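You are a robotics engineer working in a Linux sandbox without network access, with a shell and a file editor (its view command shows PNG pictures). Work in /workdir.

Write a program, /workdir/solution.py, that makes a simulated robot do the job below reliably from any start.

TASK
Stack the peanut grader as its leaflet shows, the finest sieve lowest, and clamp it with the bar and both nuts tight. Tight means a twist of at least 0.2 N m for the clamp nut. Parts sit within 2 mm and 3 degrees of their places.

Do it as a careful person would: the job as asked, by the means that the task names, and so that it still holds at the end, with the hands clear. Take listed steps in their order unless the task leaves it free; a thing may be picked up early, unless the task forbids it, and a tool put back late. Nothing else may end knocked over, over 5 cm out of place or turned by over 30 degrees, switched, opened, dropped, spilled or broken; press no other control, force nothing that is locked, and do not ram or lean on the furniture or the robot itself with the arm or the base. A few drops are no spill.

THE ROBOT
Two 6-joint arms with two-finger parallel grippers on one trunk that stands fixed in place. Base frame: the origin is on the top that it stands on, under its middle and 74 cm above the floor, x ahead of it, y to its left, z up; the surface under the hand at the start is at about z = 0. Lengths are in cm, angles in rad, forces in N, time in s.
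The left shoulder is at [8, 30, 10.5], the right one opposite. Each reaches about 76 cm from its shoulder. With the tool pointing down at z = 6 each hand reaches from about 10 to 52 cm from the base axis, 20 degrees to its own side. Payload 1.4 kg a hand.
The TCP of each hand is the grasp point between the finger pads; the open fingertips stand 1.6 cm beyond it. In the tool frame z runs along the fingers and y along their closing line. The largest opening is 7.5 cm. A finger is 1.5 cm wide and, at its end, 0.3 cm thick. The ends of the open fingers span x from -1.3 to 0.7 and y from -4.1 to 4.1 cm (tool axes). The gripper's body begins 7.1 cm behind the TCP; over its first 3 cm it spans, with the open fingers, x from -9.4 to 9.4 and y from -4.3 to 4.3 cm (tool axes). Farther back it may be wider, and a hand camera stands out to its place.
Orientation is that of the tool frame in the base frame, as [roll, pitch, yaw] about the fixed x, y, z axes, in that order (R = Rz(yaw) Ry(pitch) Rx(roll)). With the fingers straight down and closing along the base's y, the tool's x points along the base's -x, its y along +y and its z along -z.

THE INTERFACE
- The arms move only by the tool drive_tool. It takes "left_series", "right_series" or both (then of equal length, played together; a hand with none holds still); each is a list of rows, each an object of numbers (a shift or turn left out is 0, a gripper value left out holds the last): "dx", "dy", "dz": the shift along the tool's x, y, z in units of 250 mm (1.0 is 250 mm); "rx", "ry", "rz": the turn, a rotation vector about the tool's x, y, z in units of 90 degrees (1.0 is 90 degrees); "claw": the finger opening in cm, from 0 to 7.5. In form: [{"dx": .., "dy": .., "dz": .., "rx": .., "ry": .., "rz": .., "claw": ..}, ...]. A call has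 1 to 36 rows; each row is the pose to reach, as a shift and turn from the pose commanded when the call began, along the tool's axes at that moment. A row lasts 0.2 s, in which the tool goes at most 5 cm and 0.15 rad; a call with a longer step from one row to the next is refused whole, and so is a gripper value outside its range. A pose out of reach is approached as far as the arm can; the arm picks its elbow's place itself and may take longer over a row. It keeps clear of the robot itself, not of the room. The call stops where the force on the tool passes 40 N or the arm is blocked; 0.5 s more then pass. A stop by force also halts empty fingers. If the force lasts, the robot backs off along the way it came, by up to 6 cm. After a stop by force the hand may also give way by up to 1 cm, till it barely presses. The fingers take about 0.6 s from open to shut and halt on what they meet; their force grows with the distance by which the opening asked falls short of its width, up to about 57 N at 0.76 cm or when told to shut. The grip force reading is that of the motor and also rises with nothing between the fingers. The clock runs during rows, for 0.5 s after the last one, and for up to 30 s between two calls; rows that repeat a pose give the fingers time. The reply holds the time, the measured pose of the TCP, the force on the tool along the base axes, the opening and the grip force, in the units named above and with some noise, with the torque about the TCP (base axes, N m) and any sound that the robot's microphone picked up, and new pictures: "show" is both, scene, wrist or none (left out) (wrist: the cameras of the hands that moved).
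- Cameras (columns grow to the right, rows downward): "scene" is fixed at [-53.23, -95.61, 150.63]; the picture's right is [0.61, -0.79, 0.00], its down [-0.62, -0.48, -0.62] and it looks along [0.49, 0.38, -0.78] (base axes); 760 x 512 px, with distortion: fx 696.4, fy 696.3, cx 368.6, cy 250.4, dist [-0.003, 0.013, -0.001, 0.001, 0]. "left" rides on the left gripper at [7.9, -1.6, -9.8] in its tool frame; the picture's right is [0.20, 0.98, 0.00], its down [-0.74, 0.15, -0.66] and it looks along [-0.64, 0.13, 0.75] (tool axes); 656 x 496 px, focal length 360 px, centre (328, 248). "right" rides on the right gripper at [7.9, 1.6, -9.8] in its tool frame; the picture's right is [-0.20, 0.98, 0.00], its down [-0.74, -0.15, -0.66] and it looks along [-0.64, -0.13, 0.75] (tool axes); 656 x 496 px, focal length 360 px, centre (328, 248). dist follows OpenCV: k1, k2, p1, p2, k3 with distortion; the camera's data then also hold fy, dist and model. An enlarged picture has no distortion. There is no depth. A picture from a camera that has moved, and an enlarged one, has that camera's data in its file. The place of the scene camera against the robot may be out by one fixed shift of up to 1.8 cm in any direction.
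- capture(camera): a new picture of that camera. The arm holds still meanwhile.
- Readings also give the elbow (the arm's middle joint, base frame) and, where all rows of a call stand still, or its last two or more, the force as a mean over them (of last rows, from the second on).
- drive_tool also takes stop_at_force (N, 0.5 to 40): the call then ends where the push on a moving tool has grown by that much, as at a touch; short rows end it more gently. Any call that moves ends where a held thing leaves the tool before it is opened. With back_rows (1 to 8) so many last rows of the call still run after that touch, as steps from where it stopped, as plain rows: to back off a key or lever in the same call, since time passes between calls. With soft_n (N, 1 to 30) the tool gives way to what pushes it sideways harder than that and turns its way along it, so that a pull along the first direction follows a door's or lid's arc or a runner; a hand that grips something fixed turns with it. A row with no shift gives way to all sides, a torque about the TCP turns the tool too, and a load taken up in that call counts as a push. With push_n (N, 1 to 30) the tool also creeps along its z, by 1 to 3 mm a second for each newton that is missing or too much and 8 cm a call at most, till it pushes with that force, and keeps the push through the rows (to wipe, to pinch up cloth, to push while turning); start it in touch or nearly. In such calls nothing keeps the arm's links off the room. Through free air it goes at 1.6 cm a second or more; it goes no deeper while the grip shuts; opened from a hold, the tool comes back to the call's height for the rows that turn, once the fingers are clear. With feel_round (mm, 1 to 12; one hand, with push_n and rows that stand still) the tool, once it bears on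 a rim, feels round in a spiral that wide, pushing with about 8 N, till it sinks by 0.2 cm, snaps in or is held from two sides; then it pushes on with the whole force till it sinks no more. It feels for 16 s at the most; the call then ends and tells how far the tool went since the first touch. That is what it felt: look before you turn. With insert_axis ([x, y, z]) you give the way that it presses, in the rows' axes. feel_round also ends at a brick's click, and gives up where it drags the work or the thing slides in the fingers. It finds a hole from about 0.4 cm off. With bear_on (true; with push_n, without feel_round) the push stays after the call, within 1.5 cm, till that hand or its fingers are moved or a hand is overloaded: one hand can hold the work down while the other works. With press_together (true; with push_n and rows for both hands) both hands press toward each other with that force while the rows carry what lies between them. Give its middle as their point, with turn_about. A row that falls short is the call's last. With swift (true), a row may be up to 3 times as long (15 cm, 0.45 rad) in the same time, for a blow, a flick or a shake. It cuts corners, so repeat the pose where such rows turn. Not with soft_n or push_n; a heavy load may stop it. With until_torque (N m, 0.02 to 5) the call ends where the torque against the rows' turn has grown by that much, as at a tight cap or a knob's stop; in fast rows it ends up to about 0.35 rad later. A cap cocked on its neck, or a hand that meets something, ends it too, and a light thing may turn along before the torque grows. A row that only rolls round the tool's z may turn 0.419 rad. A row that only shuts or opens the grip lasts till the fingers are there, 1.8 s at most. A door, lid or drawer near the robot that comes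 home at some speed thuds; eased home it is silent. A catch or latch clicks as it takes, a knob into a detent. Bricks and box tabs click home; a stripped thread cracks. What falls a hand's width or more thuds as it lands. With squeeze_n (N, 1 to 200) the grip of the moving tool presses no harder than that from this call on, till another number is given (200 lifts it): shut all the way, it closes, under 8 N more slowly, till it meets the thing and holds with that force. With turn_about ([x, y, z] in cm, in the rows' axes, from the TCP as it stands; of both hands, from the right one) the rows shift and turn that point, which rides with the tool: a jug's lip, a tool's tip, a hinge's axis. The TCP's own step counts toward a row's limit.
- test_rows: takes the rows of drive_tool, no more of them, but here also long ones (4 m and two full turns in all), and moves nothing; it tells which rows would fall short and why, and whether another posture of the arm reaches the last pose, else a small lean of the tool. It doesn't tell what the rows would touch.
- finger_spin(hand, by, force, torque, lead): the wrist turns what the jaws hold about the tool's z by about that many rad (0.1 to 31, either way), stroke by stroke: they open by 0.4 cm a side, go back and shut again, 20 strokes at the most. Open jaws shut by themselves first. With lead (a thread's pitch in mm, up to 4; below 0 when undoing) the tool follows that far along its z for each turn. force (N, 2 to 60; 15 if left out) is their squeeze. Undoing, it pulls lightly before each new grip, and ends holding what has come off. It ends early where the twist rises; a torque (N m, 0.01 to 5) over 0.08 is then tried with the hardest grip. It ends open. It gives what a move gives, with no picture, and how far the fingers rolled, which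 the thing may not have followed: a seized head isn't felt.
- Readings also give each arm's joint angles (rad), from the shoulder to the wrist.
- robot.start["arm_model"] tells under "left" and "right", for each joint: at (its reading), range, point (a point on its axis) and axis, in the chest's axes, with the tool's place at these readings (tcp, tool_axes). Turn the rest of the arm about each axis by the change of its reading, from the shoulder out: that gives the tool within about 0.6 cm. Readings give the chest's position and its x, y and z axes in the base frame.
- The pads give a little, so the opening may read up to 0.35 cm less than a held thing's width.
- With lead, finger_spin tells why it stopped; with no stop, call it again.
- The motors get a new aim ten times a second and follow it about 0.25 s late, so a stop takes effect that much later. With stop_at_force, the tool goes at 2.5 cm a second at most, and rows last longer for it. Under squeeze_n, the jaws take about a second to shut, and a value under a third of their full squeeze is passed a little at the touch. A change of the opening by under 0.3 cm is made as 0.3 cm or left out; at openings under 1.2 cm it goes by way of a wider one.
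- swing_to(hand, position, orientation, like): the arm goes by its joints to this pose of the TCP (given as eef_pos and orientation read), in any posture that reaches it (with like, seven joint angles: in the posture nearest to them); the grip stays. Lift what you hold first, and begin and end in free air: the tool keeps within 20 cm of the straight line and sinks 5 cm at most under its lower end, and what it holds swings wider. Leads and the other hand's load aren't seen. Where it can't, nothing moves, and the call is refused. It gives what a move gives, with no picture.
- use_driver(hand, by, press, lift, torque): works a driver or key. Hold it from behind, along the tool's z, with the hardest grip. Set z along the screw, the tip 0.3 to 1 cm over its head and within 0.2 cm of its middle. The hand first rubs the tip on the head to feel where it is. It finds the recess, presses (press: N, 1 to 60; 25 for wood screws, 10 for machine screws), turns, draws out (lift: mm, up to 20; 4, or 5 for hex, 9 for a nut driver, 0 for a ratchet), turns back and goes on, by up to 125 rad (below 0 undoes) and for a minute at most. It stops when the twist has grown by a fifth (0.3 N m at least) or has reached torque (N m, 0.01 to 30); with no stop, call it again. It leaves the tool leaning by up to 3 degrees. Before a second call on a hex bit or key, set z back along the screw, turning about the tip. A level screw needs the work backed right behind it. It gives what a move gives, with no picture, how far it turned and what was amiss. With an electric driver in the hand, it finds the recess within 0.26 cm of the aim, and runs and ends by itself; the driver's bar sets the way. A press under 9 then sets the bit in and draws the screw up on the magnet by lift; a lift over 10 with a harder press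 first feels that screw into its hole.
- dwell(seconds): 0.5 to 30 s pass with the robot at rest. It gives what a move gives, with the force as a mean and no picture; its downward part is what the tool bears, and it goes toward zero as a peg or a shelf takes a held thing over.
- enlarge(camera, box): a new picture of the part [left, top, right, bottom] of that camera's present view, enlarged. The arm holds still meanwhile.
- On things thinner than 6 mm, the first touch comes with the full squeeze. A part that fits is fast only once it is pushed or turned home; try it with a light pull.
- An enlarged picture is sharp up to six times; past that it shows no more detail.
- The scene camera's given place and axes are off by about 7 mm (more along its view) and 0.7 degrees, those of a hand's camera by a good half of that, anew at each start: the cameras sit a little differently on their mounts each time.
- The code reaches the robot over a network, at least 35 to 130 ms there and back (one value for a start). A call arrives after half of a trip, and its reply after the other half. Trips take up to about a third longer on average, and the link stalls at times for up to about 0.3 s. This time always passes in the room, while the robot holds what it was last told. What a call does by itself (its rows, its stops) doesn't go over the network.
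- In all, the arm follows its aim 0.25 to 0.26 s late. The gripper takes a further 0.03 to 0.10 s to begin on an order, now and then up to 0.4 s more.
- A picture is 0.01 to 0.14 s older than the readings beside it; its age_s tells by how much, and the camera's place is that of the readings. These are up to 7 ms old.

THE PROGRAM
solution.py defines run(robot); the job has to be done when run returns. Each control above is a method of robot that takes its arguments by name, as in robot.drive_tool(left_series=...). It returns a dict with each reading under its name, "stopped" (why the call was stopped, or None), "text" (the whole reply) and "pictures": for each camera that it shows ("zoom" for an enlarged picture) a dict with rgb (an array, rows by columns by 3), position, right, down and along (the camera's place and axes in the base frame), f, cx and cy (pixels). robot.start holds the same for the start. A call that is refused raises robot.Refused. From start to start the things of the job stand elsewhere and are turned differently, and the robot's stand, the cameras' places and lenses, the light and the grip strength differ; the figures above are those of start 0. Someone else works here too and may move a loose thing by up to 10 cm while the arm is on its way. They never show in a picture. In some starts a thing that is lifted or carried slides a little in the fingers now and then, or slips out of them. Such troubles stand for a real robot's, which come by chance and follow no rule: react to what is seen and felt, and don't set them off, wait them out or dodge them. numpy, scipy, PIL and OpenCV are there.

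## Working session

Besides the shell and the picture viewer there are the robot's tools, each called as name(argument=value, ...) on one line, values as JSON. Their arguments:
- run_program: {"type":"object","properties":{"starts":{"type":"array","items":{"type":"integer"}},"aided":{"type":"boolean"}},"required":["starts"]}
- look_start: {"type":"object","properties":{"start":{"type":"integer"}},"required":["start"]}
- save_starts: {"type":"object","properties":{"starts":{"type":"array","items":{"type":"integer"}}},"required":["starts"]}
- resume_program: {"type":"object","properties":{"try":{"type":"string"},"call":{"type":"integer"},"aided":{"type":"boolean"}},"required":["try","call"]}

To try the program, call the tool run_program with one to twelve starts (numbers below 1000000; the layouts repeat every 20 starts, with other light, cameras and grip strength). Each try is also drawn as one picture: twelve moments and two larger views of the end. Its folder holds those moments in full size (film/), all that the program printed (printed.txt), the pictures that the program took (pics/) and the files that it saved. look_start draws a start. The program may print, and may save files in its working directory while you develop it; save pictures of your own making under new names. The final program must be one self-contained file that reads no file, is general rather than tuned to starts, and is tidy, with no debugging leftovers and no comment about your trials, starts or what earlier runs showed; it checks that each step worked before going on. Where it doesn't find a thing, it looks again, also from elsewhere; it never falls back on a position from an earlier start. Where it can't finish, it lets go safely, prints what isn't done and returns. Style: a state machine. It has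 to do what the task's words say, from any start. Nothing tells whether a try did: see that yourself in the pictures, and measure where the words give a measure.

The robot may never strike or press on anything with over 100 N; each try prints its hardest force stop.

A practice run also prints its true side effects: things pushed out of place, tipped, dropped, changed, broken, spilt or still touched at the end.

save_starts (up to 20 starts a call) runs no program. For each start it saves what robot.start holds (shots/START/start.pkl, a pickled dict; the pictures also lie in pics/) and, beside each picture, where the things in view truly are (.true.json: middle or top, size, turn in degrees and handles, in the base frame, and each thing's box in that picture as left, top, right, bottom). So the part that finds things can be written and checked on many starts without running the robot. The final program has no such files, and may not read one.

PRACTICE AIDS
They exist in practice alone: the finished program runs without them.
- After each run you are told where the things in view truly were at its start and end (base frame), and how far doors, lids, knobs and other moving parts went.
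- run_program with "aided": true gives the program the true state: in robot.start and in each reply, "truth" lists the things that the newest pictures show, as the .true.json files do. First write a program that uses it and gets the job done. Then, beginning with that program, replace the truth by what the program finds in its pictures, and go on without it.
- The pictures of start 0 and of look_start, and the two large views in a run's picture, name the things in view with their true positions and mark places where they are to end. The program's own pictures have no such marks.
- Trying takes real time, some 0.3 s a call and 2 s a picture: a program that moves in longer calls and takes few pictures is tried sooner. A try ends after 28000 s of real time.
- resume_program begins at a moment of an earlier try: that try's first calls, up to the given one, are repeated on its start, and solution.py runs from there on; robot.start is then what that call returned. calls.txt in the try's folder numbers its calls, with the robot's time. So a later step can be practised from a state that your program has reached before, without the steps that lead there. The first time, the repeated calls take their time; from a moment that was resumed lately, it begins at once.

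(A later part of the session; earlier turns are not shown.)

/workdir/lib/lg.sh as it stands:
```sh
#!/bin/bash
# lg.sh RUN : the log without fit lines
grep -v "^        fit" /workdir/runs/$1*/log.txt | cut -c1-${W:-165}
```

run_program(starts=[0,3,9,13,4,7], aided=true)

```text
start 0: the program ran to its end; ended at 137 s after 63 calls; force stops 0; side effects: none; picture: runs/028_start0/film.png
truly, at the start (base frame, cm): grader stand middle [35.7, -25.6, 11.4], turned -92.0 degrees; catch pan middle [26.8, -42.5, 2.9], turned -91.0 degrees; blue sieve middle [47.1, 1.8, 2.9], turned -96.0 degrees; green sieve middle [42.5, -58.5, 2.9], turned 142.0 degrees; yellow sieve middle [27.4, -8.5, 2.9], turned -91.0 degrees; red sieve middle [30.2, 4.9, 2.9], turned -91.0 degrees; grader lid middle [25.9, -58.3, 2.6], turned 142.0 degrees; clamp bar middle [23.1, -25.5, 1.8], turned -91.0 degrees; clamp nut middle [19.5, 1.8, 1.9], turned 116.0 degrees; clamp nut middle [35.3, -40.9, 1.9], turned -165.0 degrees; peanut grader board middle [35.6, -25.7, 0.6], turned -91.0 degrees; peanut grader leaflet middle [64.2, -30.0, 13.3], turned -90.0 degrees
truly, at the end (base frame, cm): grader stand middle [35.7, -25.6, 11.4], turned -92.0 degrees; catch pan middle [35.7, -25.6, 4.3], turned -120.0 degrees; blue sieve middle [47.1, 1.8, 2.9], turned -96.0 degrees; green sieve middle [42.5, -58.5, 2.9], turned 142.0 degrees; yellow sieve middle [27.4, -8.5, 2.9], turned -91.0 degrees; red sieve middle [30.2, 4.9, 2.9], turned -91.0 degrees; grader lid middle [25.9, -58.3, 2.6], turned 142.0 degrees; clamp bar middle [23.1, -25.5, 1.8], turned -91.0 degrees; clamp nut middle [19.5, 1.8, 1.9], turned 116.0 degrees; clamp nut middle [35.3, -40.9, 1.9],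 turned -165.0 degrees; peanut grader board middle [35.6, -25.7, 0.6], turned -91.0 degrees; peanut grader leaflet middle [64.2, -30.0, 13.3], turned -90.0 degrees
Traceback (most recent call last):
  File "/workdir/lib/dev.py", line 117, in drive
    try: st=st()
            ~~^^
  File "/workdir/main.py", line 1789, in reach
    if not self.eyes.measure(name, shot):
           ~~~~~~~~~~~~~~~~~^^^^^^^^^^^^
  File "/workdir/main.py", line 1522, in measure
    fits = [near(rest) for rest in rests] + [fit] * (slant(fit.frame) < 4 * DEG or len(rests) > 1)
                                            ~~~~~~^~~~~~~~~~~~~~~~~~~~~~~~~~~~~~~~~~~~~~~~~~~~~~~~
TypeError: can't multiply sequence by non-int of type 'numpy.bool'
END pan [-0.   0.   1.4] blu [-27.78  10.44  -0.  ] gre [32.64  7.94 -0.  ] yel [-16.8   -8.89  -0.  ] red [-30.29  -6.56  -0.  ] lid [33.02 -8.65  0.  ] bar [  0.34 -12.6    0.  ] fir [-26.82 -17.15  -0.  ] sec [15.3   0.13 -0.  ]
built 1 tight 0 setbacks {} calls 63 t 136.4 cpu 22

start 3: the program ran to its end; ended at 404 s after 145 calls; force stops 0; side effects: none; picture: runs/028_start3/film.png
truly, at the start (base frame, cm): grader stand middle [40.1, -14.3, 11.4], turned -48.0 degrees; catch pan middle [20.4, -15.1, 2.9], turned -30.0 degrees; blue sieve middle [48.6, 15.0, 2.9], turned -99.0 degrees; green sieve middle [46.6, -49.0, 2.9], turned -52.0 degrees; yellow sieve middle [19.1, 1.1, 2.9], turned 163.0 degrees; red sieve middle [25.5, 16.5, 2.9], turned -166.0 degrees; grader lid middle [27.5, -38.9, 2.6], turned 94.0 degrees; clamp bar middle [15.6, -38.7, 0.6], turned -101.0 degrees; clamp nut middle [37.7, 15.6, 1.9], turned -121.0 degrees; clamp nut middle [38.0, -33.7, 1.9], turned 49.0 degrees; peanut grader board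 middle [35.1, -18.0, 0.6], turned -88.0 degrees; peanut grader leaflet middle [64.2, -20.0, 13.3], turned -90.0 degrees
truly, at the end (base frame, cm): grader stand middle [40.1, -14.3, 11.4], turned -48.0 degrees; catch pan middle [20.4, -15.1, 2.9], turned -30.0 degrees; blue sieve middle [48.6, 15.0, 2.9], turned -99.0 degrees; green sieve middle [46.6, -49.0, 2.9], turned -52.0 degrees; yellow sieve middle [19.1, 1.1, 2.9], turned 163.0 degrees; red sieve middle [25.5, 16.5, 2.9], turned -166.0 degrees; grader lid middle [27.5, -38.9, 2.6], turned 94.0 degrees; clamp bar middle [15.6, -38.7, 0.6], turned -101.0 degrees; clamp nut middle [37.7, 15.6, 1.9], turned -121.0 degrees; clamp nut middle [38.0, -33.7, 1.9], turned 49.0 degrees; peanut grader board middle [35.1, -18.0, 0.6], turned -88.0 degrees
[39] reach: no grip reaches the pan
[43] reach: no grip reaches the pan
[57] reach: the pan has fallen over
[61] reach: the pan has fallen over
[78] reach: no grip reaches the pan
[82] reach: the pan has fallen over
[86] reach: the pan has fallen over
[90] reach: the pan has fallen over
[94] reach: the pan has fallen over
[98] reach: the pan has fallen over
[102] reach: the pan has fallen over
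[106] reach: the pan has fallen over
[110] reach: the pan has fallen over
[114] reach: the pan has fallen over
[118] reach: the pan has fallen over
[122] reach: the pan has fallen over
[126] reach: the pan has fallen over
[130] reach: the pan has fallen over
[134] reach: the pan has fallen over
[138] reach: the pan has fallen over
Traceback (most recent call last):
  File "/workdir/lib/dev.py", line 117, in drive
    try: st=st()
            ~~^^
  File "/workdir/main.py", line 1789, in reach
    if not self.eyes.measure(name, shot):
           ~~~~~~~~~~~~~~~~~^^^^^^^^^^^^
  File "/workdir/main.py", line 1522, in measure
    fits = [near(rest) for rest in rests] + [fit] * (slant(fit.frame) < 4 * DEG or len(rests) > 1)
                                            ~~~~~~^~~~~~~~~~~~~~~~~~~~~~~~~~~~~~~~~~~~~~~~~~~~~~~~
TypeError: can't multiply sequence by non-int of type 'numpy.bool'
END pan [-12.59 -15.18  -0.  ] blu [-16.09  25.92  -0.  ] gre [ 30.14 -18.39  -0.  ] yel [-25.5  -5.3  -0. ] red [-32.66   9.76  -0.  ] lid [  9.85 -25.82   0.  ] bar [  1.74 -34.53  -1.2 ] fir [-23.83  18.22  -0.  ] sec [ 13.01 -14.54  -0.  ]
built 0 tight 0 setbacks {'pan': 3} calls 145 t 403.4 cpu 75

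start 9: the program ran to its end; ended at 279 s after 178 calls; force stops 0; side effects: none; picture: runs/028_start9/film.png
truly, at the start (base frame, cm): grader stand middle [43.3, -3.4, 11.4], turned 5.0 degrees; catch pan middle [28.5, -17.0, 2.9], turned -90.0 degrees; blue sieve middle [45.0, 30.5, 2.9], turned -90.0 degrees; green sieve middle [50.2, -30.4, 2.9], turned 28.0 degrees; yellow sieve middle [32.1, 21.2, 2.9], turned -169.0 degrees; red sieve middle [30.8, 37.4, 2.9], turned -173.0 degrees; grader lid middle [29.4, -30.4, 2.6], turned 36.0 degrees; clamp bar middle [13.0, -9.5, 0.6], turned -87.0 degrees; clamp nut middle [54.7, 30.8, 1.3], turned 149.0 degrees; clamp nut middle [39.5, -23.7, 1.9], turned 9.0 degrees; peanut grader board middle [37.0, 0.0, 0.6], turned -90.0 degrees; peanut grader leaflet middle [64.2, 0.0, 13.3], turned -90.0 degrees
truly, at the end (base frame, cm): grader stand middle [43.3, -3.4, 11.4], turned 5.0 degrees; catch pan middle [43.3, -3.3, 4.3], turned -44.0 degrees; blue sieve middle [43.4, -3.4, 7.1], turned -98.0 degrees; green sieve middle [50.2, -30.4, 2.9], turned 28.0 degrees; yellow sieve middle [32.1, 21.2, 2.9], turned -169.0 degrees; red sieve middle [30.8, 37.4, 2.9], turned -173.0 degrees; grader lid middle [29.4, -30.4, 2.6], turned 36.0 degrees; clamp bar middle [13.0, -9.5, 0.6], turned -87.0 degrees; clamp nut middle [54.7, 30.8, 1.3], turned 149.0 degrees; clamp nut middle [39.5, -23.7, 1.9], turned 9.0 degrees; peanut grader leaflet middle [64.2, 0.0, 13.3], turned -90.0 degrees; peanut grader board middle [37.0, 0.0, 0.6], turned -90.0 degrees
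Traceback (most recent call last):
  File "/workdir/lib/dev.py", line 117, in drive
    try: st=st()
            ~~^^
  File "/workdir/main.py", line 1789, in reach
    if not self.eyes.measure(name, shot):
           ~~~~~~~~~~~~~~~~~^^^^^^^^^^^^
  File "/workdir/main.py", line 1522, in measure
    fits = [near(rest) for rest in rests] + [fit] * (slant(fit.frame) < 4 * DEG or len(rests) > 1)
                                            ~~~~~~^~~~~~~~~~~~~~~~~~~~~~~~~~~~~~~~~~~~~~~~~~~~~~~~
TypeError: can't multiply sequence by non-int of type 'numpy.bool'
END pan [0.01 0.1  1.4 ] blu [ 0.1  -0.01  4.2 ] gre [  4.52 -27.5   -0.  ] yel [-9.01 25.48 -0.  ] red [-8.9  41.73 -0.  ] lid [-16.2  -25.69   0.  ] bar [-30.72  -3.44  -1.2 ] fir [13.71 33.13 -0.21] sec [ -5.55 -19.89  -0.  ]
built 2 tight 0 setbacks {'pan': 4} calls 178 t 278.4 cpu 30

start 13: the program ran to its end; ended at 438 s after 143 calls; force stops 0; side effects: none; picture: runs/028_start13/film.png
truly, at the start (base frame, cm): grader stand middle [37.7, 1.9, 11.4], turned -5.0 degrees; catch pan middle [20.3, -15.6, 2.9], turned 24.0 degrees; blue sieve middle [41.9, 16.8, 2.9], turned 163.0 degrees; green sieve middle [42.8, -33.4, 2.9], turned -4.0 degrees; yellow sieve middle [25.5, 18.4, 2.9], turned -176.0 degrees; red sieve middle [42.5, 35.6, 2.9], turned 75.0 degrees; grader lid middle [27.2, -38.0, 2.4], turned 115.0 degrees; clamp bar middle [24.0, 1.0, 1.8], turned -89.0 degrees; clamp nut middle [54.3, 31.1, 1.4], turned 79.0 degrees; clamp nut middle [35.2, -17.3, 1.9], turned 60.0 degrees; peanut grader board middle [36.5, 1.2, 0.6], turned -89.0 degrees; peanut grader leaflet middle [64.7, 2.7, 13.3], turned -90.0 degrees
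truly, at the end (base frame, cm): grader stand middle [37.7, 1.9, 11.4], turned -5.0 degrees; catch pan middle [20.3, -15.6, 2.9], turned 24.0 degrees; blue sieve middle [41.9, 16.8, 2.9], turned 163.0 degrees; green sieve middle [42.8, -33.4, 2.9], turned -4.0 degrees; yellow sieve middle [25.5, 18.4, 2.9], turned -176.0 degrees; red sieve middle [42.5, 35.6, 2.9], turned 75.0 degrees; grader lid middle [27.2, -38.0, 2.4], turned 115.0 degrees; clamp bar middle [24.0, 1.0, 1.8], turned -89.0 degrees; clamp nut middle [54.3, 31.1, 1.4], turned 79.0 degrees; clamp nut middle [35.2, -17.3, 1.9], turned 60.0 degrees
[34] reach: no grip reaches the pan
[38] reach: the pan has fallen over
[42] reach: the pan has fallen over
[46] reach: no grip reaches the pan
[50] reach: the pan has fallen over
[54] reach: the pan has fallen over
[58] reach: the pan has fallen over
[70] reach: no grip reaches the pan
[74] reach: the pan has fallen over
[78] reach: the pan has fallen over
[82] reach: the pan has fallen over
[86] reach: no grip reaches the pan
[90] reach: the pan has fallen over
[94] reach: the pan has fallen over
[98] reach: the pan has fallen over
[102] reach: the pan has fallen over
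[106] reach: the pan has fallen over
[110] reach: the pan has fallen over
[114] reach: the pan has fallen over
[118] reach: the pan has fallen over
[122] reach: the pan has fallen over
[126] reach: the pan has fallen over
[130] reach: the pan has fallen over
[134] reach: the pan has fallen over
[138] reach: the pan has fallen over
[142] reach: the pan has fallen over
Not done (the pan has fallen over): the pan is not in its place; the blue is not in its place; the green is not in its place; the yellow is not in its place; the red is not in its place; the lid is not in its place; the bar is not in its place; the first nut is not in its place; the second nut is not in its place; the first nut is not tight; the second nut is not tight.
END pan [-15.81 -18.95  -0.  ] blu [ 2.89 15.21 -0.  ] gre [  8.16 -34.72  -0.  ] yel [-13.59  15.37  -0.  ] red [ 1.84 33.99 -0.  ] lid [ -6.98 -40.66  -0.2 ] bar [-13.57  -2.09   0.  ] fir [13.99 30.54 -0.5 ] sec [ -0.82 -19.34  -0.  ]
built 0 tight 0 setbacks {'pan': 1} calls 143 t 437.4 cpu 75

start 4: the program ran to its end; ended at 91 s after 38 calls; force stops 0; side effects: none; picture: runs/028_start4/film.png
truly, at the start (base frame, cm): grader stand middle [37.0, 0.0, 11.4], turned -90.0 degrees; catch pan middle [20.8, -17.5, 2.9], turned 94.0 degrees; blue sieve middle [51.4, 30.0, 2.9], turned -151.0 degrees; green sieve middle [49.5, -29.6, 2.9], turned -153.0 degrees; yellow sieve middle [21.8, 16.5, 2.9], turned 165.0 degrees; red sieve middle [36.0, 28.2, 2.9], turned -167.0 degrees; grader lid middle [26.7, -35.6, 2.6], turned 82.0 degrees; clamp bar middle [19.8, -4.2, 1.8], turned -43.0 degrees; clamp nut middle [21.9, 30.2, 1.9], turned 135.0 degrees; clamp nut middle [46.2, -16.4, 1.9], turned 38.0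 degrees; peanut grader board middle [37.0, 0.0, 0.6], turned -90.0 degrees; peanut grader leaflet middle [64.2, 0.0, 13.3], turned -90.0 degrees
truly, at the end (base frame, cm): grader stand middle [37.0, 0.0, 11.4], turned -90.0 degrees; catch pan middle [20.8, -17.5, 2.9], turned 94.0 degrees; blue sieve middle [51.4, 30.0, 2.9], turned -151.0 degrees; green sieve middle [49.5, -29.6, 2.9], turned -153.0 degrees; yellow sieve middle [21.8, 16.5, 2.9], turned 165.0 degrees; red sieve middle [36.0, 28.2, 2.9], turned -167.0 degrees; grader lid middle [26.7, -35.6, 2.6], turned 82.0 degrees; clamp bar middle [19.8, -4.2, 1.8], turned -43.0 degrees; clamp nut middle [21.9, 30.2, 1.9], turned 135.0 degrees; clamp nut middle [46.2, -16.4, 1.9], turned 38.0 degrees; peanut grader board middle [37.0, 0.0, 0.6], turned -90.0 degrees
Traceback (most recent call last):
  File "/workdir/lib/dev.py", line 117, in drive
    try: st=st()
            ~~^^
  File "/workdir/main.py", line 1789, in reach
    if not self.eyes.measure(name, shot):
           ~~~~~~~~~~~~~~~~~^^^^^^^^^^^^
  File "/workdir/main.py", line 1522, in measure
    fits = [near(rest) for rest in rests] + [fit] * (slant(fit.frame) < 4 * DEG or len(rests) > 1)
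                                            ~~~~~~^~~~~~~~~~~~~~~~~~~~~~~~~~~~~~~~~~~~~~~~~~~~~~~~
TypeError: can't multiply sequence by non-int of type 'numpy.bool'
END pan [ 17.5 -16.2  -0. ] blu [-30.   14.4  -0. ] gre [29.6 12.5 -0. ] yel [-16.5 -15.2  -0. ] red [-28.2  -1.   -0. ] lid [ 35.6 -10.3   0. ] bar [  4.27 -17.12   0.01] fir [-30.2 -15.1  -0. ] sec [16.4  9.2 -0. ]
built 0 tight 0 setbacks {} calls 38 t 90.1 cpu 21

start 7: the program ran to its end; ended at 146 s after 72 calls; force stops 0; side effects: none; picture: runs/028_start7/film.png
truly, at the start (base frame, cm): grader stand middle [42.0, 1.1, 11.4], turned -91.0 degrees; catch pan middle [25.1, -18.6, 2.9], turned -180.0 degrees; blue sieve middle [43.7, 40.1, 2.9], turned -104.0 degrees; green sieve middle [37.4, -18.1, 2.9], turned -178.0 degrees; yellow sieve middle [20.0, 18.2, 2.9], turned 118.0 degrees; red sieve middle [21.3, 35.8, 2.9], turned -91.0 degrees; grader lid middle [26.7, -33.1, 2.5], turned -151.0 degrees; clamp bar middle [24.4, -0.3, 1.8], turned 46.0 degrees; clamp nut middle [34.6, 16.2, 1.9], turned 0.0 degrees; clamp nut middle [46.8, -17.8, 1.9], turned 178.0 degrees; peanut grader board middle [33.4, 5.3, 0.6], turned -92.0 degrees; peanut grader leaflet middle [63.9, 7.2, 13.3], turned -91.0 degrees
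truly, at the end (base frame, cm): grader stand middle [42.0, 1.1, 11.4], turned -91.0 degrees; catch pan middle [41.9, 1.1, 4.3], turned 177.0 degrees; blue sieve middle [43.7, 40.1, 2.9], turned -104.0 degrees; yellow sieve middle [20.0, 18.2, 2.9], turned 118.0 degrees; red sieve middle [21.3, 35.8, 2.9], turned -91.0 degrees; grader lid middle [26.7, -33.1, 2.5], turned -151.0 degrees; clamp bar middle [24.4, -0.3, 1.8], turned 46.0 degrees; clamp nut middle [34.6, 16.2, 1.9], turned 0.0 degrees; peanut grader board middle [33.4, 5.3, 0.6], turned -92.0 degrees; peanut grader leaflet middle [63.9, 7.2, 13.3], turned -91.0 degrees
Traceback (most recent call last):
  File "/workdir/lib/dev.py", line 117, in drive
    try: st=st()
            ~~^^
  File "/workdir/main.py", line 1789, in reach
    if not self.eyes.measure(name, shot):
           ~~~~~~~~~~~~~~~~~^^^^^^^^^^^^
  File "/workdir/main.py", line 1522, in measure
    fits = [near(rest) for rest in rests] + [fit] * (slant(fit.frame) < 4 * DEG or len(rests) > 1)
                                            ~~~~~~^~~~~~~~~~~~~~~~~~~~~~~~~~~~~~~~~~~~~~~~~~~~~~~~
TypeError: can't multiply sequence by non-int of type 'numpy.bool'
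END pan [ 0.  -0.1  1.4] blu [-39.02   1.02  -0.  ] gre [19.28 -4.26 -0.  ] yel [-16.71 -22.3   -0.  ] red [-34.33 -21.3   -0.  ] lid [ 34.1  -14.69  -0.05] bar [  1.71 -17.57   0.  ] fir [-14.97  -7.66  -0.  ]
built 1 tight 0 setbacks {'pan': 1} calls 72 t 146.1 cpu 24
```

```bash
cd /workdir; tail -12 /tmp/mem.txt | tr '\n' ';'; echo; W=330 lib/lg.sh 028_start3 | head -24;  W=330 lib/lg.sh 028_start13 | head -14; W=330 lib/lg.sh 028_start9 | grep -v settle | head -60 | cut -c1-170; cat lib/feas3.py
```

```text
00:09:08 1240 2744 3.20 13;00:09:38 1221 2763 2.08 11;00:10:08 1418 2565 1.62 11;00:10:38 888 3096 1.05 8;00:11:08 847 3137 0.76 7;00:11:38 861 3123 0.68 7;00:12:08 894 3089 0.53 7;00:12:38 825 3158 0.44 7;00:13:08 851 3133 0.39 7;00:13:38 857 3127 0.44 7;00:14:08 820 3163 0.32 7;00:14:38 362 3622 0.24 2;
survey None [0] t=0 cpu=1 real=0
calibrate None [6] t=13 cpu=2 real=10
take_stock None [24] t=52 cpu=4 real=40
   board [-0.17 -1.02  0.  ] stand [ 0.07 -1.17 -0.05] blue [ 1.04 -1.45  0.03] green [-26.94  49.7   -0.02] yellow [ 7.48 14.78 -0.04] red [ 19.85 -66.91  -0.01] lid [-1.15  0.15 -0.17] pan [31.58  9.33 -0.05] bar [-0.85 -0.38  0.02] first nut [ 1.1  -1.01 -0.05] second nut [-0.59 -1.24 -0.13] MISSING []
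choose None [29] t=57 cpu=16 real=78
reach pan [30] t=57 cpu=17 real=85
    plan pan right lean 45 side 1.0 pick 65 place [100.  45.] final True goal [ 40.17 -15.47   2.6 ] slant 0
find pan [34] t=81 cpu=18 real=93
reach pan [39] t=89 cpu=20 real=102
  TROUBLE no grip reaches the pan
recover pan [39] t=89 cpu=21 real=103
choose pan [39] t=89 cpu=21 real=103
find pan [40] t=89 cpu=21 real=105
reach pan [42] t=96 cpu=22 real=109
  TROUBLE no grip reaches the pan
recover pan [43] t=102 cpu=23 real=113
choose pan [43] t=102 cpu=23 real=113
find pan [44] t=102 cpu=24 real=114
reach pan [46] t=108 cpu=25 real=120
    plan pan right lean 35 side -1.0 pick -20 place [-40.  35.] final True goal [ 40.17 -15.47   2.6 ] slant 0
find pan [49] t=120 cpu=26 real=128
reach pan [56] t=133 cpu=30 real=142
  TROUBLE the pan has fallen over
recover pan [57] t=138 cpu=30 real=145
survey None [0] t=0 cpu=1 real=0
calibrate None [10] t=14 cpu=4 real=16
take_stock None [28] t=56 cpu=6 real=47
   stand [-0.09 -0.27 -0.05] blue [ 0.31 -0.2  -0.15] green [-0.01 -0.91 -0.1 ] yellow [ 0.07  0.03 -0.07] red [-0.03 -0.25 -0.05] lid [-0.58  0.23 -0.03] pan [16.56 16.14 -0.02] bar [-0.04 -0.19  0.  ] first nut [ 0.05 -0.3  -0.06] second nut [26.39  5.29 -1.21] MISSING []
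choose None [33] t=62 cpu=18 real=79
reach pan [34] t=62 cpu=18 real=86
  TROUBLE no grip reaches the pan
recover pan [34] t=62 cpu=19 real=87
choose pan [34] t=62 cpu=19 real=87
find pan [35] t=62 cpu=20 real=89
reach pan [37] t=82 cpu=21 real=95
  TROUBLE the pan has fallen over
recover pan [38] t=88 cpu=21 real=99
choose pan [38] t=88 cpu=21 real=99
survey None [0] t=0 cpu=1 real=0
calibrate None [10] t=14 cpu=4 real=17
take_stock None [28] t=58 cpu=6 real=49
   stand [-1.3   0.91 -0.05] blue [-2.09  1.44 -0.3 ] green [-0.22  0.42 -0.19] yellow [-2.25  0.61  0.07] red [-2.3   0.93 -0.18] lid [-0.38  0.63 -0.1 ] pan [-0.68  0.5
choose None [33] t=64 cpu=18 real=87
reach pan [34] t=64 cpu=19 real=94
    plan pan left lean 40 side 1.0 pick -65 place [-15.  40.] final True goal [42.   -2.49  2.6 ] slant 0
grasp pan [38] t=88 cpu=20 real=103
    shut [42] 0.33
carry pan [44] t=96 cpu=20 real=112
    sight [46] [  1.79 -11.9   -1.58] [-0.61  0.84 -0.2 ] load [ 1.83 -4.78  2.42] F [-0.8, 0.4, 2.1] TRUE [-0.16 11.96  2.95] tilt 0
align pan [47] t=108 cpu=21 real=128
    sight [48] [ 0.45  0.07 -1.47] [-0.21 -0.3   0.21] load [ 1.79 -4.79  2.48] F [-5.6, 6.3, -2.5] TRUE [-0.2   0.02  2.75] tilt 0
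    sight [55] [-0.01  0.25 -1.13] [-0.35  0.03  0.3 ] load [ 1.79 -4.79  2.49] F [-4.7, 4.2, -2.9] TRUE [ 0.18 -0.22  2.45] tilt 0
    sight [61] [ 0.   -0.02 -0.91] [0.24 0.21 0.08] load [ 1.75 -4.77  2.54] F [2.9, -2.4, -2.5] TRUE [0.11 0.09 2.25] tilt 0
lower pan [61] t=124 cpu=22 real=148
    sight [63] [-0.08  0.1  -0.36] [0.57 0.4  0.06] load [ 1.76 -4.83  2.53] F [-0.7, -0.3, 5.1] TRUE [ 0.1  -0.01  1.75] tilt 0
align pan [64] t=128 cpu=22 real=158
    sight [65] [ 0.29 -0.21 -0.57] [-0.22 -0.72  0.06] load [ 1.73 -4.77  2.55] F [0.1, -0.5, -6.0] TRUE [-0.17  0.32  1.85] tilt 0
    sight [72] [ 0.07 -0.14 -1.05] [-0.27 -0.09  0.01] load [ 1.75 -4.78  2.54] F [-1.2, 2.2, -3.8] TRUE [0.12 0.19 2.35] tilt 0
    sight [78] [-0.05 -0.08 -1.08] [-0.33  0.05  0.06] load [ 1.75 -4.78  2.55] F [-3.8, 3.3, -3.5] TRUE [0.11 0.09 2.45] tilt 0
lower pan [78] t=144 cpu=23 real=182
    sight [80] [-0.12  0.15 -0.26] [0.29 0.42 0.33] load [ 1.73 -4.83  2.55] F [-2.1, 1.2, 3.8] TRUE [ 0.1  -0.01  1.65] tilt 0
align pan [81] t=148 cpu=23 real=192
    sight [82] [ 0.08  0.03 -0.51] [ 0.05 -0.03  0.36] load [ 1.75 -4.81  2.52] F [-0.3, 1.6, -5.2] TRUE [0.01 0.1  1.85] tilt 0
    sight [89] [ 0.13 -0.12 -1.09] [-0.44 -0.51 -0.09] load [ 1.79 -4.77  2.45] F [4.4, -4.8, -0.8] TRUE [0.01 0.1  2.45] tilt 0
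    sight [95] [ 0.04 -0.03 -1.08] [-0.1   0.36 -0.1 ] load [ 1.8  -4.78  2.47] F [0.8, -1.5, -2.0] TRUE [0.11 0.09 2.45] tilt 0
lower pan [95] t=164 cpu=24 real=213
    sight [97] [-0.12  0.15 -0.29] [0.33 0.48 0.08] load [ 1.77 -4.81  2.49] F [-1.6, 0.4, 4.7] TRUE [ 0.09 -0.11  1.75] tilt 0
align pan [98] t=168 cpu=24 real=224
    sight [99] [ 0.14 -0.02 -0.34] [-0.18 -0.49  0.06] load [ 1.77 -4.81  2.47] F [0.7, -0.2, -4.8] TRUE [0.01 0.1  1.75] tilt 0
    sight [106] [-0.04  0.14 -1.47] [0.45 0.59 0.07] load [ 1.78 -4.8   2.5 ] F [-3.8, 3.0, -2.6] TRUE [ 0.19 -0.12  2.85] tilt 0
    sight [112] [ 0.06  0.01 -1.04] [-0.11 -0.05  0.08] load [ 1.78 -4.81  2.51] F [-0.5, -0.6, -3.3] TRUE [0.11 0.09 2.45] tilt 0
lower pan [112] t=184 cpu=25 real=245
    sight [114] [-0.02  0.09 -0.29] [-0.08  0.06  0.16] load [ 1.74 -4.79  2.51] F [-1.1, -0.3, 4.6] TRUE [ 0.1  -0.01  1.65] tilt 0
align pan [115] t=188 cpu=25 real=255
    sight [116] [ 0.09  0.02 -0.65] [-0.49 -0.48  0.17] load [ 1.76 -4.82  2.5 ] F [-1.5, 0.5, -4.7] TRUE [0.01 0.1  2.05] tilt 0
    sight [123] [ 0.08 -0.04 -1.08] [-0.46 -0.04  0.15] load [ 1.78 -4.78  2.48] F [-1.7, 1.9, -3.8] TRUE [0.01 0.1  2.45] tilt 0
lower pan [123] t=197 cpu=25 real=269
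    sight [125] [0.25 0.14 0.29] [-0.19 -0.4   0.35] load [ 1.77 -4.81  2.48] F [0.0, -0.7, 5.5] TRUE [ 0.1  -0.01  1.35] tilt 0
    relax [125] twist -0.02 F [0.0, -0.7, 5.5] grip 50.0
release pan [126] t=201 cpu=25 real=280
    placed [129] pan [ 0.17 -0.03  1.3 ] tilt 0.5 TRUE [ 0.1  -0.01  1.35] tilt 0
choose pan [129] t=205 cpu=26 real=284
reach blue [131] t=210 cpu=26 real=289
    plan blue left lean 40 side 1.0 pick -10 place [-15.  40.] final True goal [42.12 -2.52  5.35] slant 0
grasp blue [134] t=217 cpu=27 real=295
    shut [140] 0.3
carry blue [142] t=227 cpu=27 real=308
    sight [144] [  2.24 -11.68  -1.52] [-0.58 -1.65  0.69] load [ 1.93 -4.8   2.64] F [-2.0, 1.0, 0.7] TRUE [-0.67 11.8   5.65] tilt 0
align blue [145] t=234 cpu=27 real=318
    sight [146] [-0.08 -0.3  -1.42] [-0.49 -0.39 -0.01] load [ 1.94 -4.83  2.65] F [-5.1, 6.0, -2.9] TRUE [0.13 0.39 5.55] tilt 0
    sight [153] [ 0.2  -0.03 -0.79] [ 0.1   0.31 -0.  ] load [ 1.94 -4.82  2.66] F [1.0, 0.4, -0.8] TRUE [-0.09  0.11  4.95] tilt 0
    sight [156] [-0.01  0.07 -1.3 ] [-0.34 -0.37  0.12] load [ 1.94 -4.82  2.66] F [-4.1, 4.8, -3.4] TRUE [-0.    0.    5.45] tilt 0
lower blue [156] t=246 cpu=28 real=338
    sight [158] [-0.24  0.16  0.02] [0.21 0.52 0.16] load [ 1.93 -4.83  2.67] F [1.7, -0.9, 6.1] TRUE [ 0.1  -0.01  4.15] tilt 0
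centre blue [158] t=249 cpu=28 real=346
    sight [165] [ 0.16 -0.01 -0.05] [-0.04 -0.13 -0.33] load [ 1.94 -4.82  2.65] F [4.0, -3.2, 0.2] TRUE [-0.09  0.11  4.15] tilt 0
    sight [169] [ 0.02  0.07 -0.31] [0.17 0.41 0.1 ] load [ 1.95 -4.82  2.65] F [-1.5, 1.5, -0.3] TRUE [-0.    0.    4.45] tilt 0
release blue [169] t=262 cpu=29 real=382
from feas import *
for k in (eval(sys.argv[1]) if len(sys.argv)>1 else range(20)):
    w=World(); w.things=layout(k); w.arms={h:A(h) for h in SIDE}; S=w.things['stand']; out=[]; t0=time.time()
    for h,o in w.arms.items(): o.tool=from_params(np.array([22,47*SIDE[h],20,0,.3,0]))
    studs=[7,-7]
    for i,n in enumerate(STACK+('bar',)+NUTS):
        if n not in w.things or slant(w.things[n])>.6: continue
        z=1.4+2.8*i if n in STACK else 18 if n=='bar' else 19.2
        seats=[S@flat(px,0,z) for px in (studs if n in NUTS else (0,))]; s=n[:3]
        for hop in range(4):
            try: t,room,wo=plan_transfer(w,n,seats)
            except Trouble as e: s+=' FAIL'; w.things[n]=seats[0]; break
            s+=f' {t.arm.hand[0]}{t.lean/DEG:.0f}'+('b' if n=='bar' and t.side else '')+f':{room:.1f}'+('' if t.final else '>knob' if t.goal[2,3]>5 else '>board'); w.things[n]=t.goal
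            if t.final:
                if n in NUTS: studs=[studs[j] for j in range(len(studs)) if seats[j] is not t.goal]
                break
        out.append(s)
    print(k,' | '.join(out),f'{time.time()-t0:.0f}s')
```

```bash
cd /workdir; wc -l src/*; cat build.sh; cat solution.py; cat lib/dev.py
```

```text
    17 src/00_head.py
   203 src/10_geometry.py
   190 src/20_shapes.py
   135 src/30_world.py
   254 src/40_plans.py
   305 src/50_vision.py
   192 src/60_arm.py
   250 src/70_eyes.py
   560 src/80_job.py
     2 src/90_run.py
  2108 total
#!/bin/bash
cd /workdir; python - <<'P'
import glob
open('main.py','w').write('\n\n\n'.join(open(f).read().strip('\n') for f in sorted(glob.glob('src/[0-9]*.py')))+'\n')
P
import sys; sys.path.insert(0,'/workdir/lib')
from dev import *
def run(robot): quick_nuts(); drive(robot,lambda job,name: time.time()-T0>2400)
import sys,time,pickle,copy,traceback; sys.path.insert(0,'/workdir'); sys.path.insert(0,'/workdir/lib')
import main as m; from main import *
from feas import from_truth
np.set_printoptions(precision=2,suppress=True,linewidth=200)
STD=('t:','stops so far','left_','right_','chest','head pan','right joints allow','left joints allow')
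LOG=None
def log(*a):
    global LOG
    if LOG is None: LOG=open('log.txt','w')
    print(*a,file=LOG,flush=True)
class Tap:
    def __init__(s,robot): s.r=robot; s.n=0; s.start=robot.start; s.Refused=robot.Refused; s.truth=robot.start.get('truth'); s.t=0
    def __getattr__(s,k):
        f=getattr(s.r,k)
        def g(**a):
            r=f(**a); s.n+=1; x=[l for l in r['text'].split('\n') if not l.startswith(STD) and l.strip() and 'picture' not in l]; s.truth=r.pop('truth',None) or s.truth; s.t=r.get('t',s.t)
            if k not in('capture','enlarge') and (x or r['stopped']): log(f'      [{s.n} {k}]',r['stopped'],' | '.join(x)[:300])
            return r
        return g
SHOTS=[]
def extra(shot):
    a=getattr(shot,'arm',None)
    return a and dict(command=None if a.command is None else joints_for(a.hand,a.command),reply={k:v for k,v in a.reply.items() if k.startswith(a.hand)},mount=a.mount,given=a.given_mount,offsets=a.offsets,load=a.load and (a.load.name,a.load.frame))
def install(tap):
    init=Shot.__init__
    def shot_init(s,p,c,g):
        init(s,p,c,g); s.id=len(SHOTS); s.call=tap.n; s.truth=tap.truth; SHOTS.append(None)
    Shot.__init__=shot_init
    loc=m.locate
    def locate_(shot,scene,names,cov,frame=None,shapes=SHAPES):
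        f=loc(shot,scene,names,cov,frame,shapes); f.shot=shot.id
        if SHOTS[shot.id] is None:
            SHOTS[shot.id]=1; pickle.dump(dict(jpg=cv2.imencode('.png',shot.rgb)[1],f=shot.focal,c=shot.centre+.5,gains=shot.gains,free=np.packbits(shot.free),hand=getattr(getattr(shot,'arm',None),'hand','scene'),truth=shot.truth,call=shot.call,joints=getattr(shot,'joints',None),extra=extra(shot)),open(f's{shot.id}.pkl','wb'))
        pickle.dump((shot.id,shot.camera,dict(scene),list(names),cov,frame,None if shapes is SHAPES else shapes,copy.copy(f)),open('fits.pkl','ab')); locate_.n+=1
        log(f'        fit {locate_.n-1} s{shot.id} {names[0]}{"+" if len(names)>1 else ""} ev {f.evidence:.2f} m {f.matched:.2f} seen {f.seen:.2f} step {f.step[:3]} {f.step[3:]/DEG}')
        return f
    locate_.n=0; m.locate=locate_
def errors(job,tap,names=None):
    if not tap.truth: return ''
    L=from_truth(tap.truth); out=[]
    for n,T in job.world.things.items():
        if names and n not in names: continue
        c=[L[k] for k in (NUTS if n in NUTS else [n]) if k in L]
        if c:
            e=min((T[:3,3]-x[:3,3] for x in c),key=norm); out.append(f'{n} {e}')
    return ' '.join(out)
def true_rel(tap,name):
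    """true pose of a part in the true stand's axes"""
    if not tap.truth: return ''
    L=from_truth(tap.truth)
    c=[k for k in (NUTS if name in NUTS else [name]) if k in L]
    if 'stand' in L: tap.stand=L['stand']
    if not c or not hasattr(tap,'stand'): return ''
    k=max(c,key=lambda k:L[k][2,3]); return f'TRUE {apply(inverse(tap.stand),L[k][:3,3])} tilt {slant(L[k])/DEG:.0f}'
def snapshot(job):
    w=job.world
    return dict(things=dict(w.things),built=list(w.built),state=job.eyes.calibration.state.copy(),cov=job.eyes.calibration.covariance.copy(),scene=job.eyes.scene_camera,sg=job.eyes.scene_gains,
      arms={h:dict(lag=a.lag.copy(),command=a.command,load=a.load,gains=a.gains,given_mount=a.given_mount) for h,a in w.arms.items()},tight=list(job.tight),name=job.name,pictures={k:dict(p,rgb=p['rgb'] if k=='scene' else p['rgb'][::8,::8]) for k,p in job.robot.start['pictures'].items()})
MOVES=[]; T0=time.time()
def instrument(tap,stop=None):
    def wrapm(cls,n,post):
        f=getattr(cls,n)
        def g(s,*a,**k):
            r=f(s,*a,**k); post(s,r,*a); return r
        g.__name__=n; setattr(cls,n,g)
    wrapm(Job,'sight',lambda s,r:log(f'    sight [{tap.n}] {r[:3]} {r[3:]/DEG} load {s.plan.arm.load.frame[:3,3]} F {s.plan.arm.reply[s.plan.arm.hand+"_wrist_force"]} {true_rel(tap,s.name)}'))
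    wrapm(Eyes,'placed',lambda s,r,n,*a:log(f'    placed [{tap.n}] {n}',None if r is None else f'{r[:3,3]} tilt {slant(r)/DEG:.1f}',true_rel(tap,n)))
    wrapm(Arm,'shut',lambda s,r,*a:log(f'    shut [{tap.n}] {s.opening}'))
    pt=m.plan_transfer
    def pt_(*a,f=pt):
        p=f(*a); log(f'    plan {p.name} {p.arm.hand} lean {p.lean/DEG:.0f} side {p.side} pick {p.heading/DEG:.0f} place {to_params(p.goal@p.hold)[3:5]/DEG} final {p.final} goal {p.goal[:3,3]} slant {slant(p.goal)/DEG:.0f}'); return p
    m.plan_transfer=pt_; pr=m.plan_righting; m.plan_righting=lambda *a:pt_(*a,f=pr)
    bs=m.best_stroke
    def bs_(*a):
        r=bs(*a); log(f'    stroke {r.arm.hand} lean {r.lean/DEG:.0f} {r.first/DEG:.0f}..{r.last/DEG:.0f} merit {r.merit:.1f}'); return r
    m.best_stroke=bs_
    ro=World.route
    def ro_(s,arm,goal,want):
        try: return ro(s,arm,goal,want)
        except Trouble:
            pickle.dump((s.things,s.built,{h:(a.tool,a.offsets,a.mount,a.opening,a.load) for h,a in s.arms.items()},arm.hand,goal,want),open(f'route{tap.n}.pkl','wb')); raise
    World.route=ro_
    fo=Arm.follow
    def fo_(s,t,free=True):
        fo(s,t,free)
        if not free and len(t)<=3 and s.opening<2.9 and s.load is None: log(f'    piece [{tap.n}] twist {s.twist} F {s.reply[s.hand+"_wrist_force"]} grip {s.reply[s.hand+"_grasp_force"]} lag {offset(s.tool,t[-1])[:3]} {offset(s.tool,t[-1])[5]/DEG:.1f}')
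    Arm.follow=fo_
    rl=Arm.relax
    def rl_(s):
        log(f'    relax [{tap.n}] twist {s.twist} F {s.reply[s.hand+"_wrist_force"]} grip {s.reply[s.hand+"_grasp_force"]}'); rl(s)
    Arm.relax=rl_
    wrapm(Job,'take_nut',lambda s,r:log(f'    idle {s.spin.idles} drift {s.spin.drift}'))
    sd=Arm.send; se=Arm.settle
    def sd_(s,c,*a,**k):
        q0=s.joints; sd(s,c,*a,**k); MOVES.append((tap.n,s.hand,q0,joints_for(s.hand,np.asarray(c)),s.joints,getattr(s,'aim',None)))
    def se_(s,goal,*a):
        s.aim=joints_for(s.hand,goal)-s.offsets; n=tap.n; e0=offset(s.tool,goal); se(s,goal,*a); s.aim=None; e=offset(s.tool,goal)
        log(f'        settle {tap.n-n} calls {e0[:3]} -> {e[:3]} {e[3:]/DEG}')
    Arm.send=sd_; Arm.settle=se_
def drive(robot,stop=lambda job,name:False,resume=None):
    tap=Tap(robot)
    if resume: tap.start=dict(robot.start,pictures=pickle.load(open(resume,'rb')).get('pictures') or pickle.load(open('/workdir/shots/19/start.pkl','rb'))['pictures'])
    install(tap); instrument(tap); job=Job(tap); st=job.survey; seq=[]
    if resume:
        S=pickle.load(open(resume,'rb')); w=job.world; w.things=S['things']; w.built=S['built']; job.tight=S['tight']; c=job.eyes.calibration; c.state=S['state']; c.covariance=S['cov']
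        job.eyes.scene_camera=S['scene']; job.calibrated=True; job.eyes.scene_gains=S['sg']
        for h,a in w.arms.items(): a.__dict__.update(S['arms'][h])
        for n in ['stand']+w.built:
            T=w.things[n]; w.things[n]=flat(*T[:2,3],BOARD_TOP+PLATE_TOP+NESTING*STACK.index(n) if n in STACK else T[2,3],bearing(T[:3,0]))
        c.publish(); st=job.choose
    try:
      while st is not None:
        nm=st.__name__
        if nm=='choose': pickle.dump(snapshot(job),open(f'snap{tap.n}.pkl','wb'))
        if stop(job,nm): break
        log(f'{nm} {job.name} [{tap.n}] t={tap.t:.0f} cpu={time.process_time():.0f} real={time.time()-T0:.0f}'); seq.append((nm,job.name))
        try: st=st()
        except (Trouble,tap.Refused) as e:
            log('  TROUBLE',e); print(f'[{tap.n}] {nm}: {e}'); job.trouble,st=e,job.recover
        if nm=='take_stock': log('  ',errors(job,tap),'MISSING',[n for n in PARTS if n not in job.world.things])
    except Exception: traceback.print_exc(file=sys.stdout); log(traceback.format_exc())
    pickle.dump(MOVES,open('moves.pkl','wb'))
    if tap.truth:
        tap.capture(camera='scene'); L=from_truth(tap.truth)
        if 'stand' in L: print('END',' '.join(f"{n[:3]} {apply(inverse(L['stand']),L[n][:3,3])+[0,0,.05]}" for n in PARTS if n in L))
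    print('built',len(job.world.built),'tight',len(job.tight),'setbacks',job.setbacks,'calls',tap.n,'t',tap.t,f'cpu {time.process_time():.0f}')
    return job
def quick_nuts():
    tn=Job.turn_nut
    def turn_nut(s):
        if s.spin.count<2: return tn(s)
        arm=s.spin.stroke.arm; s.see_nut(arm); s.tight.append(s.name); arm.line(shifted(arm.tool,2.5*UP)); return s.choose
    Job.turn_nut=turn_nut
```

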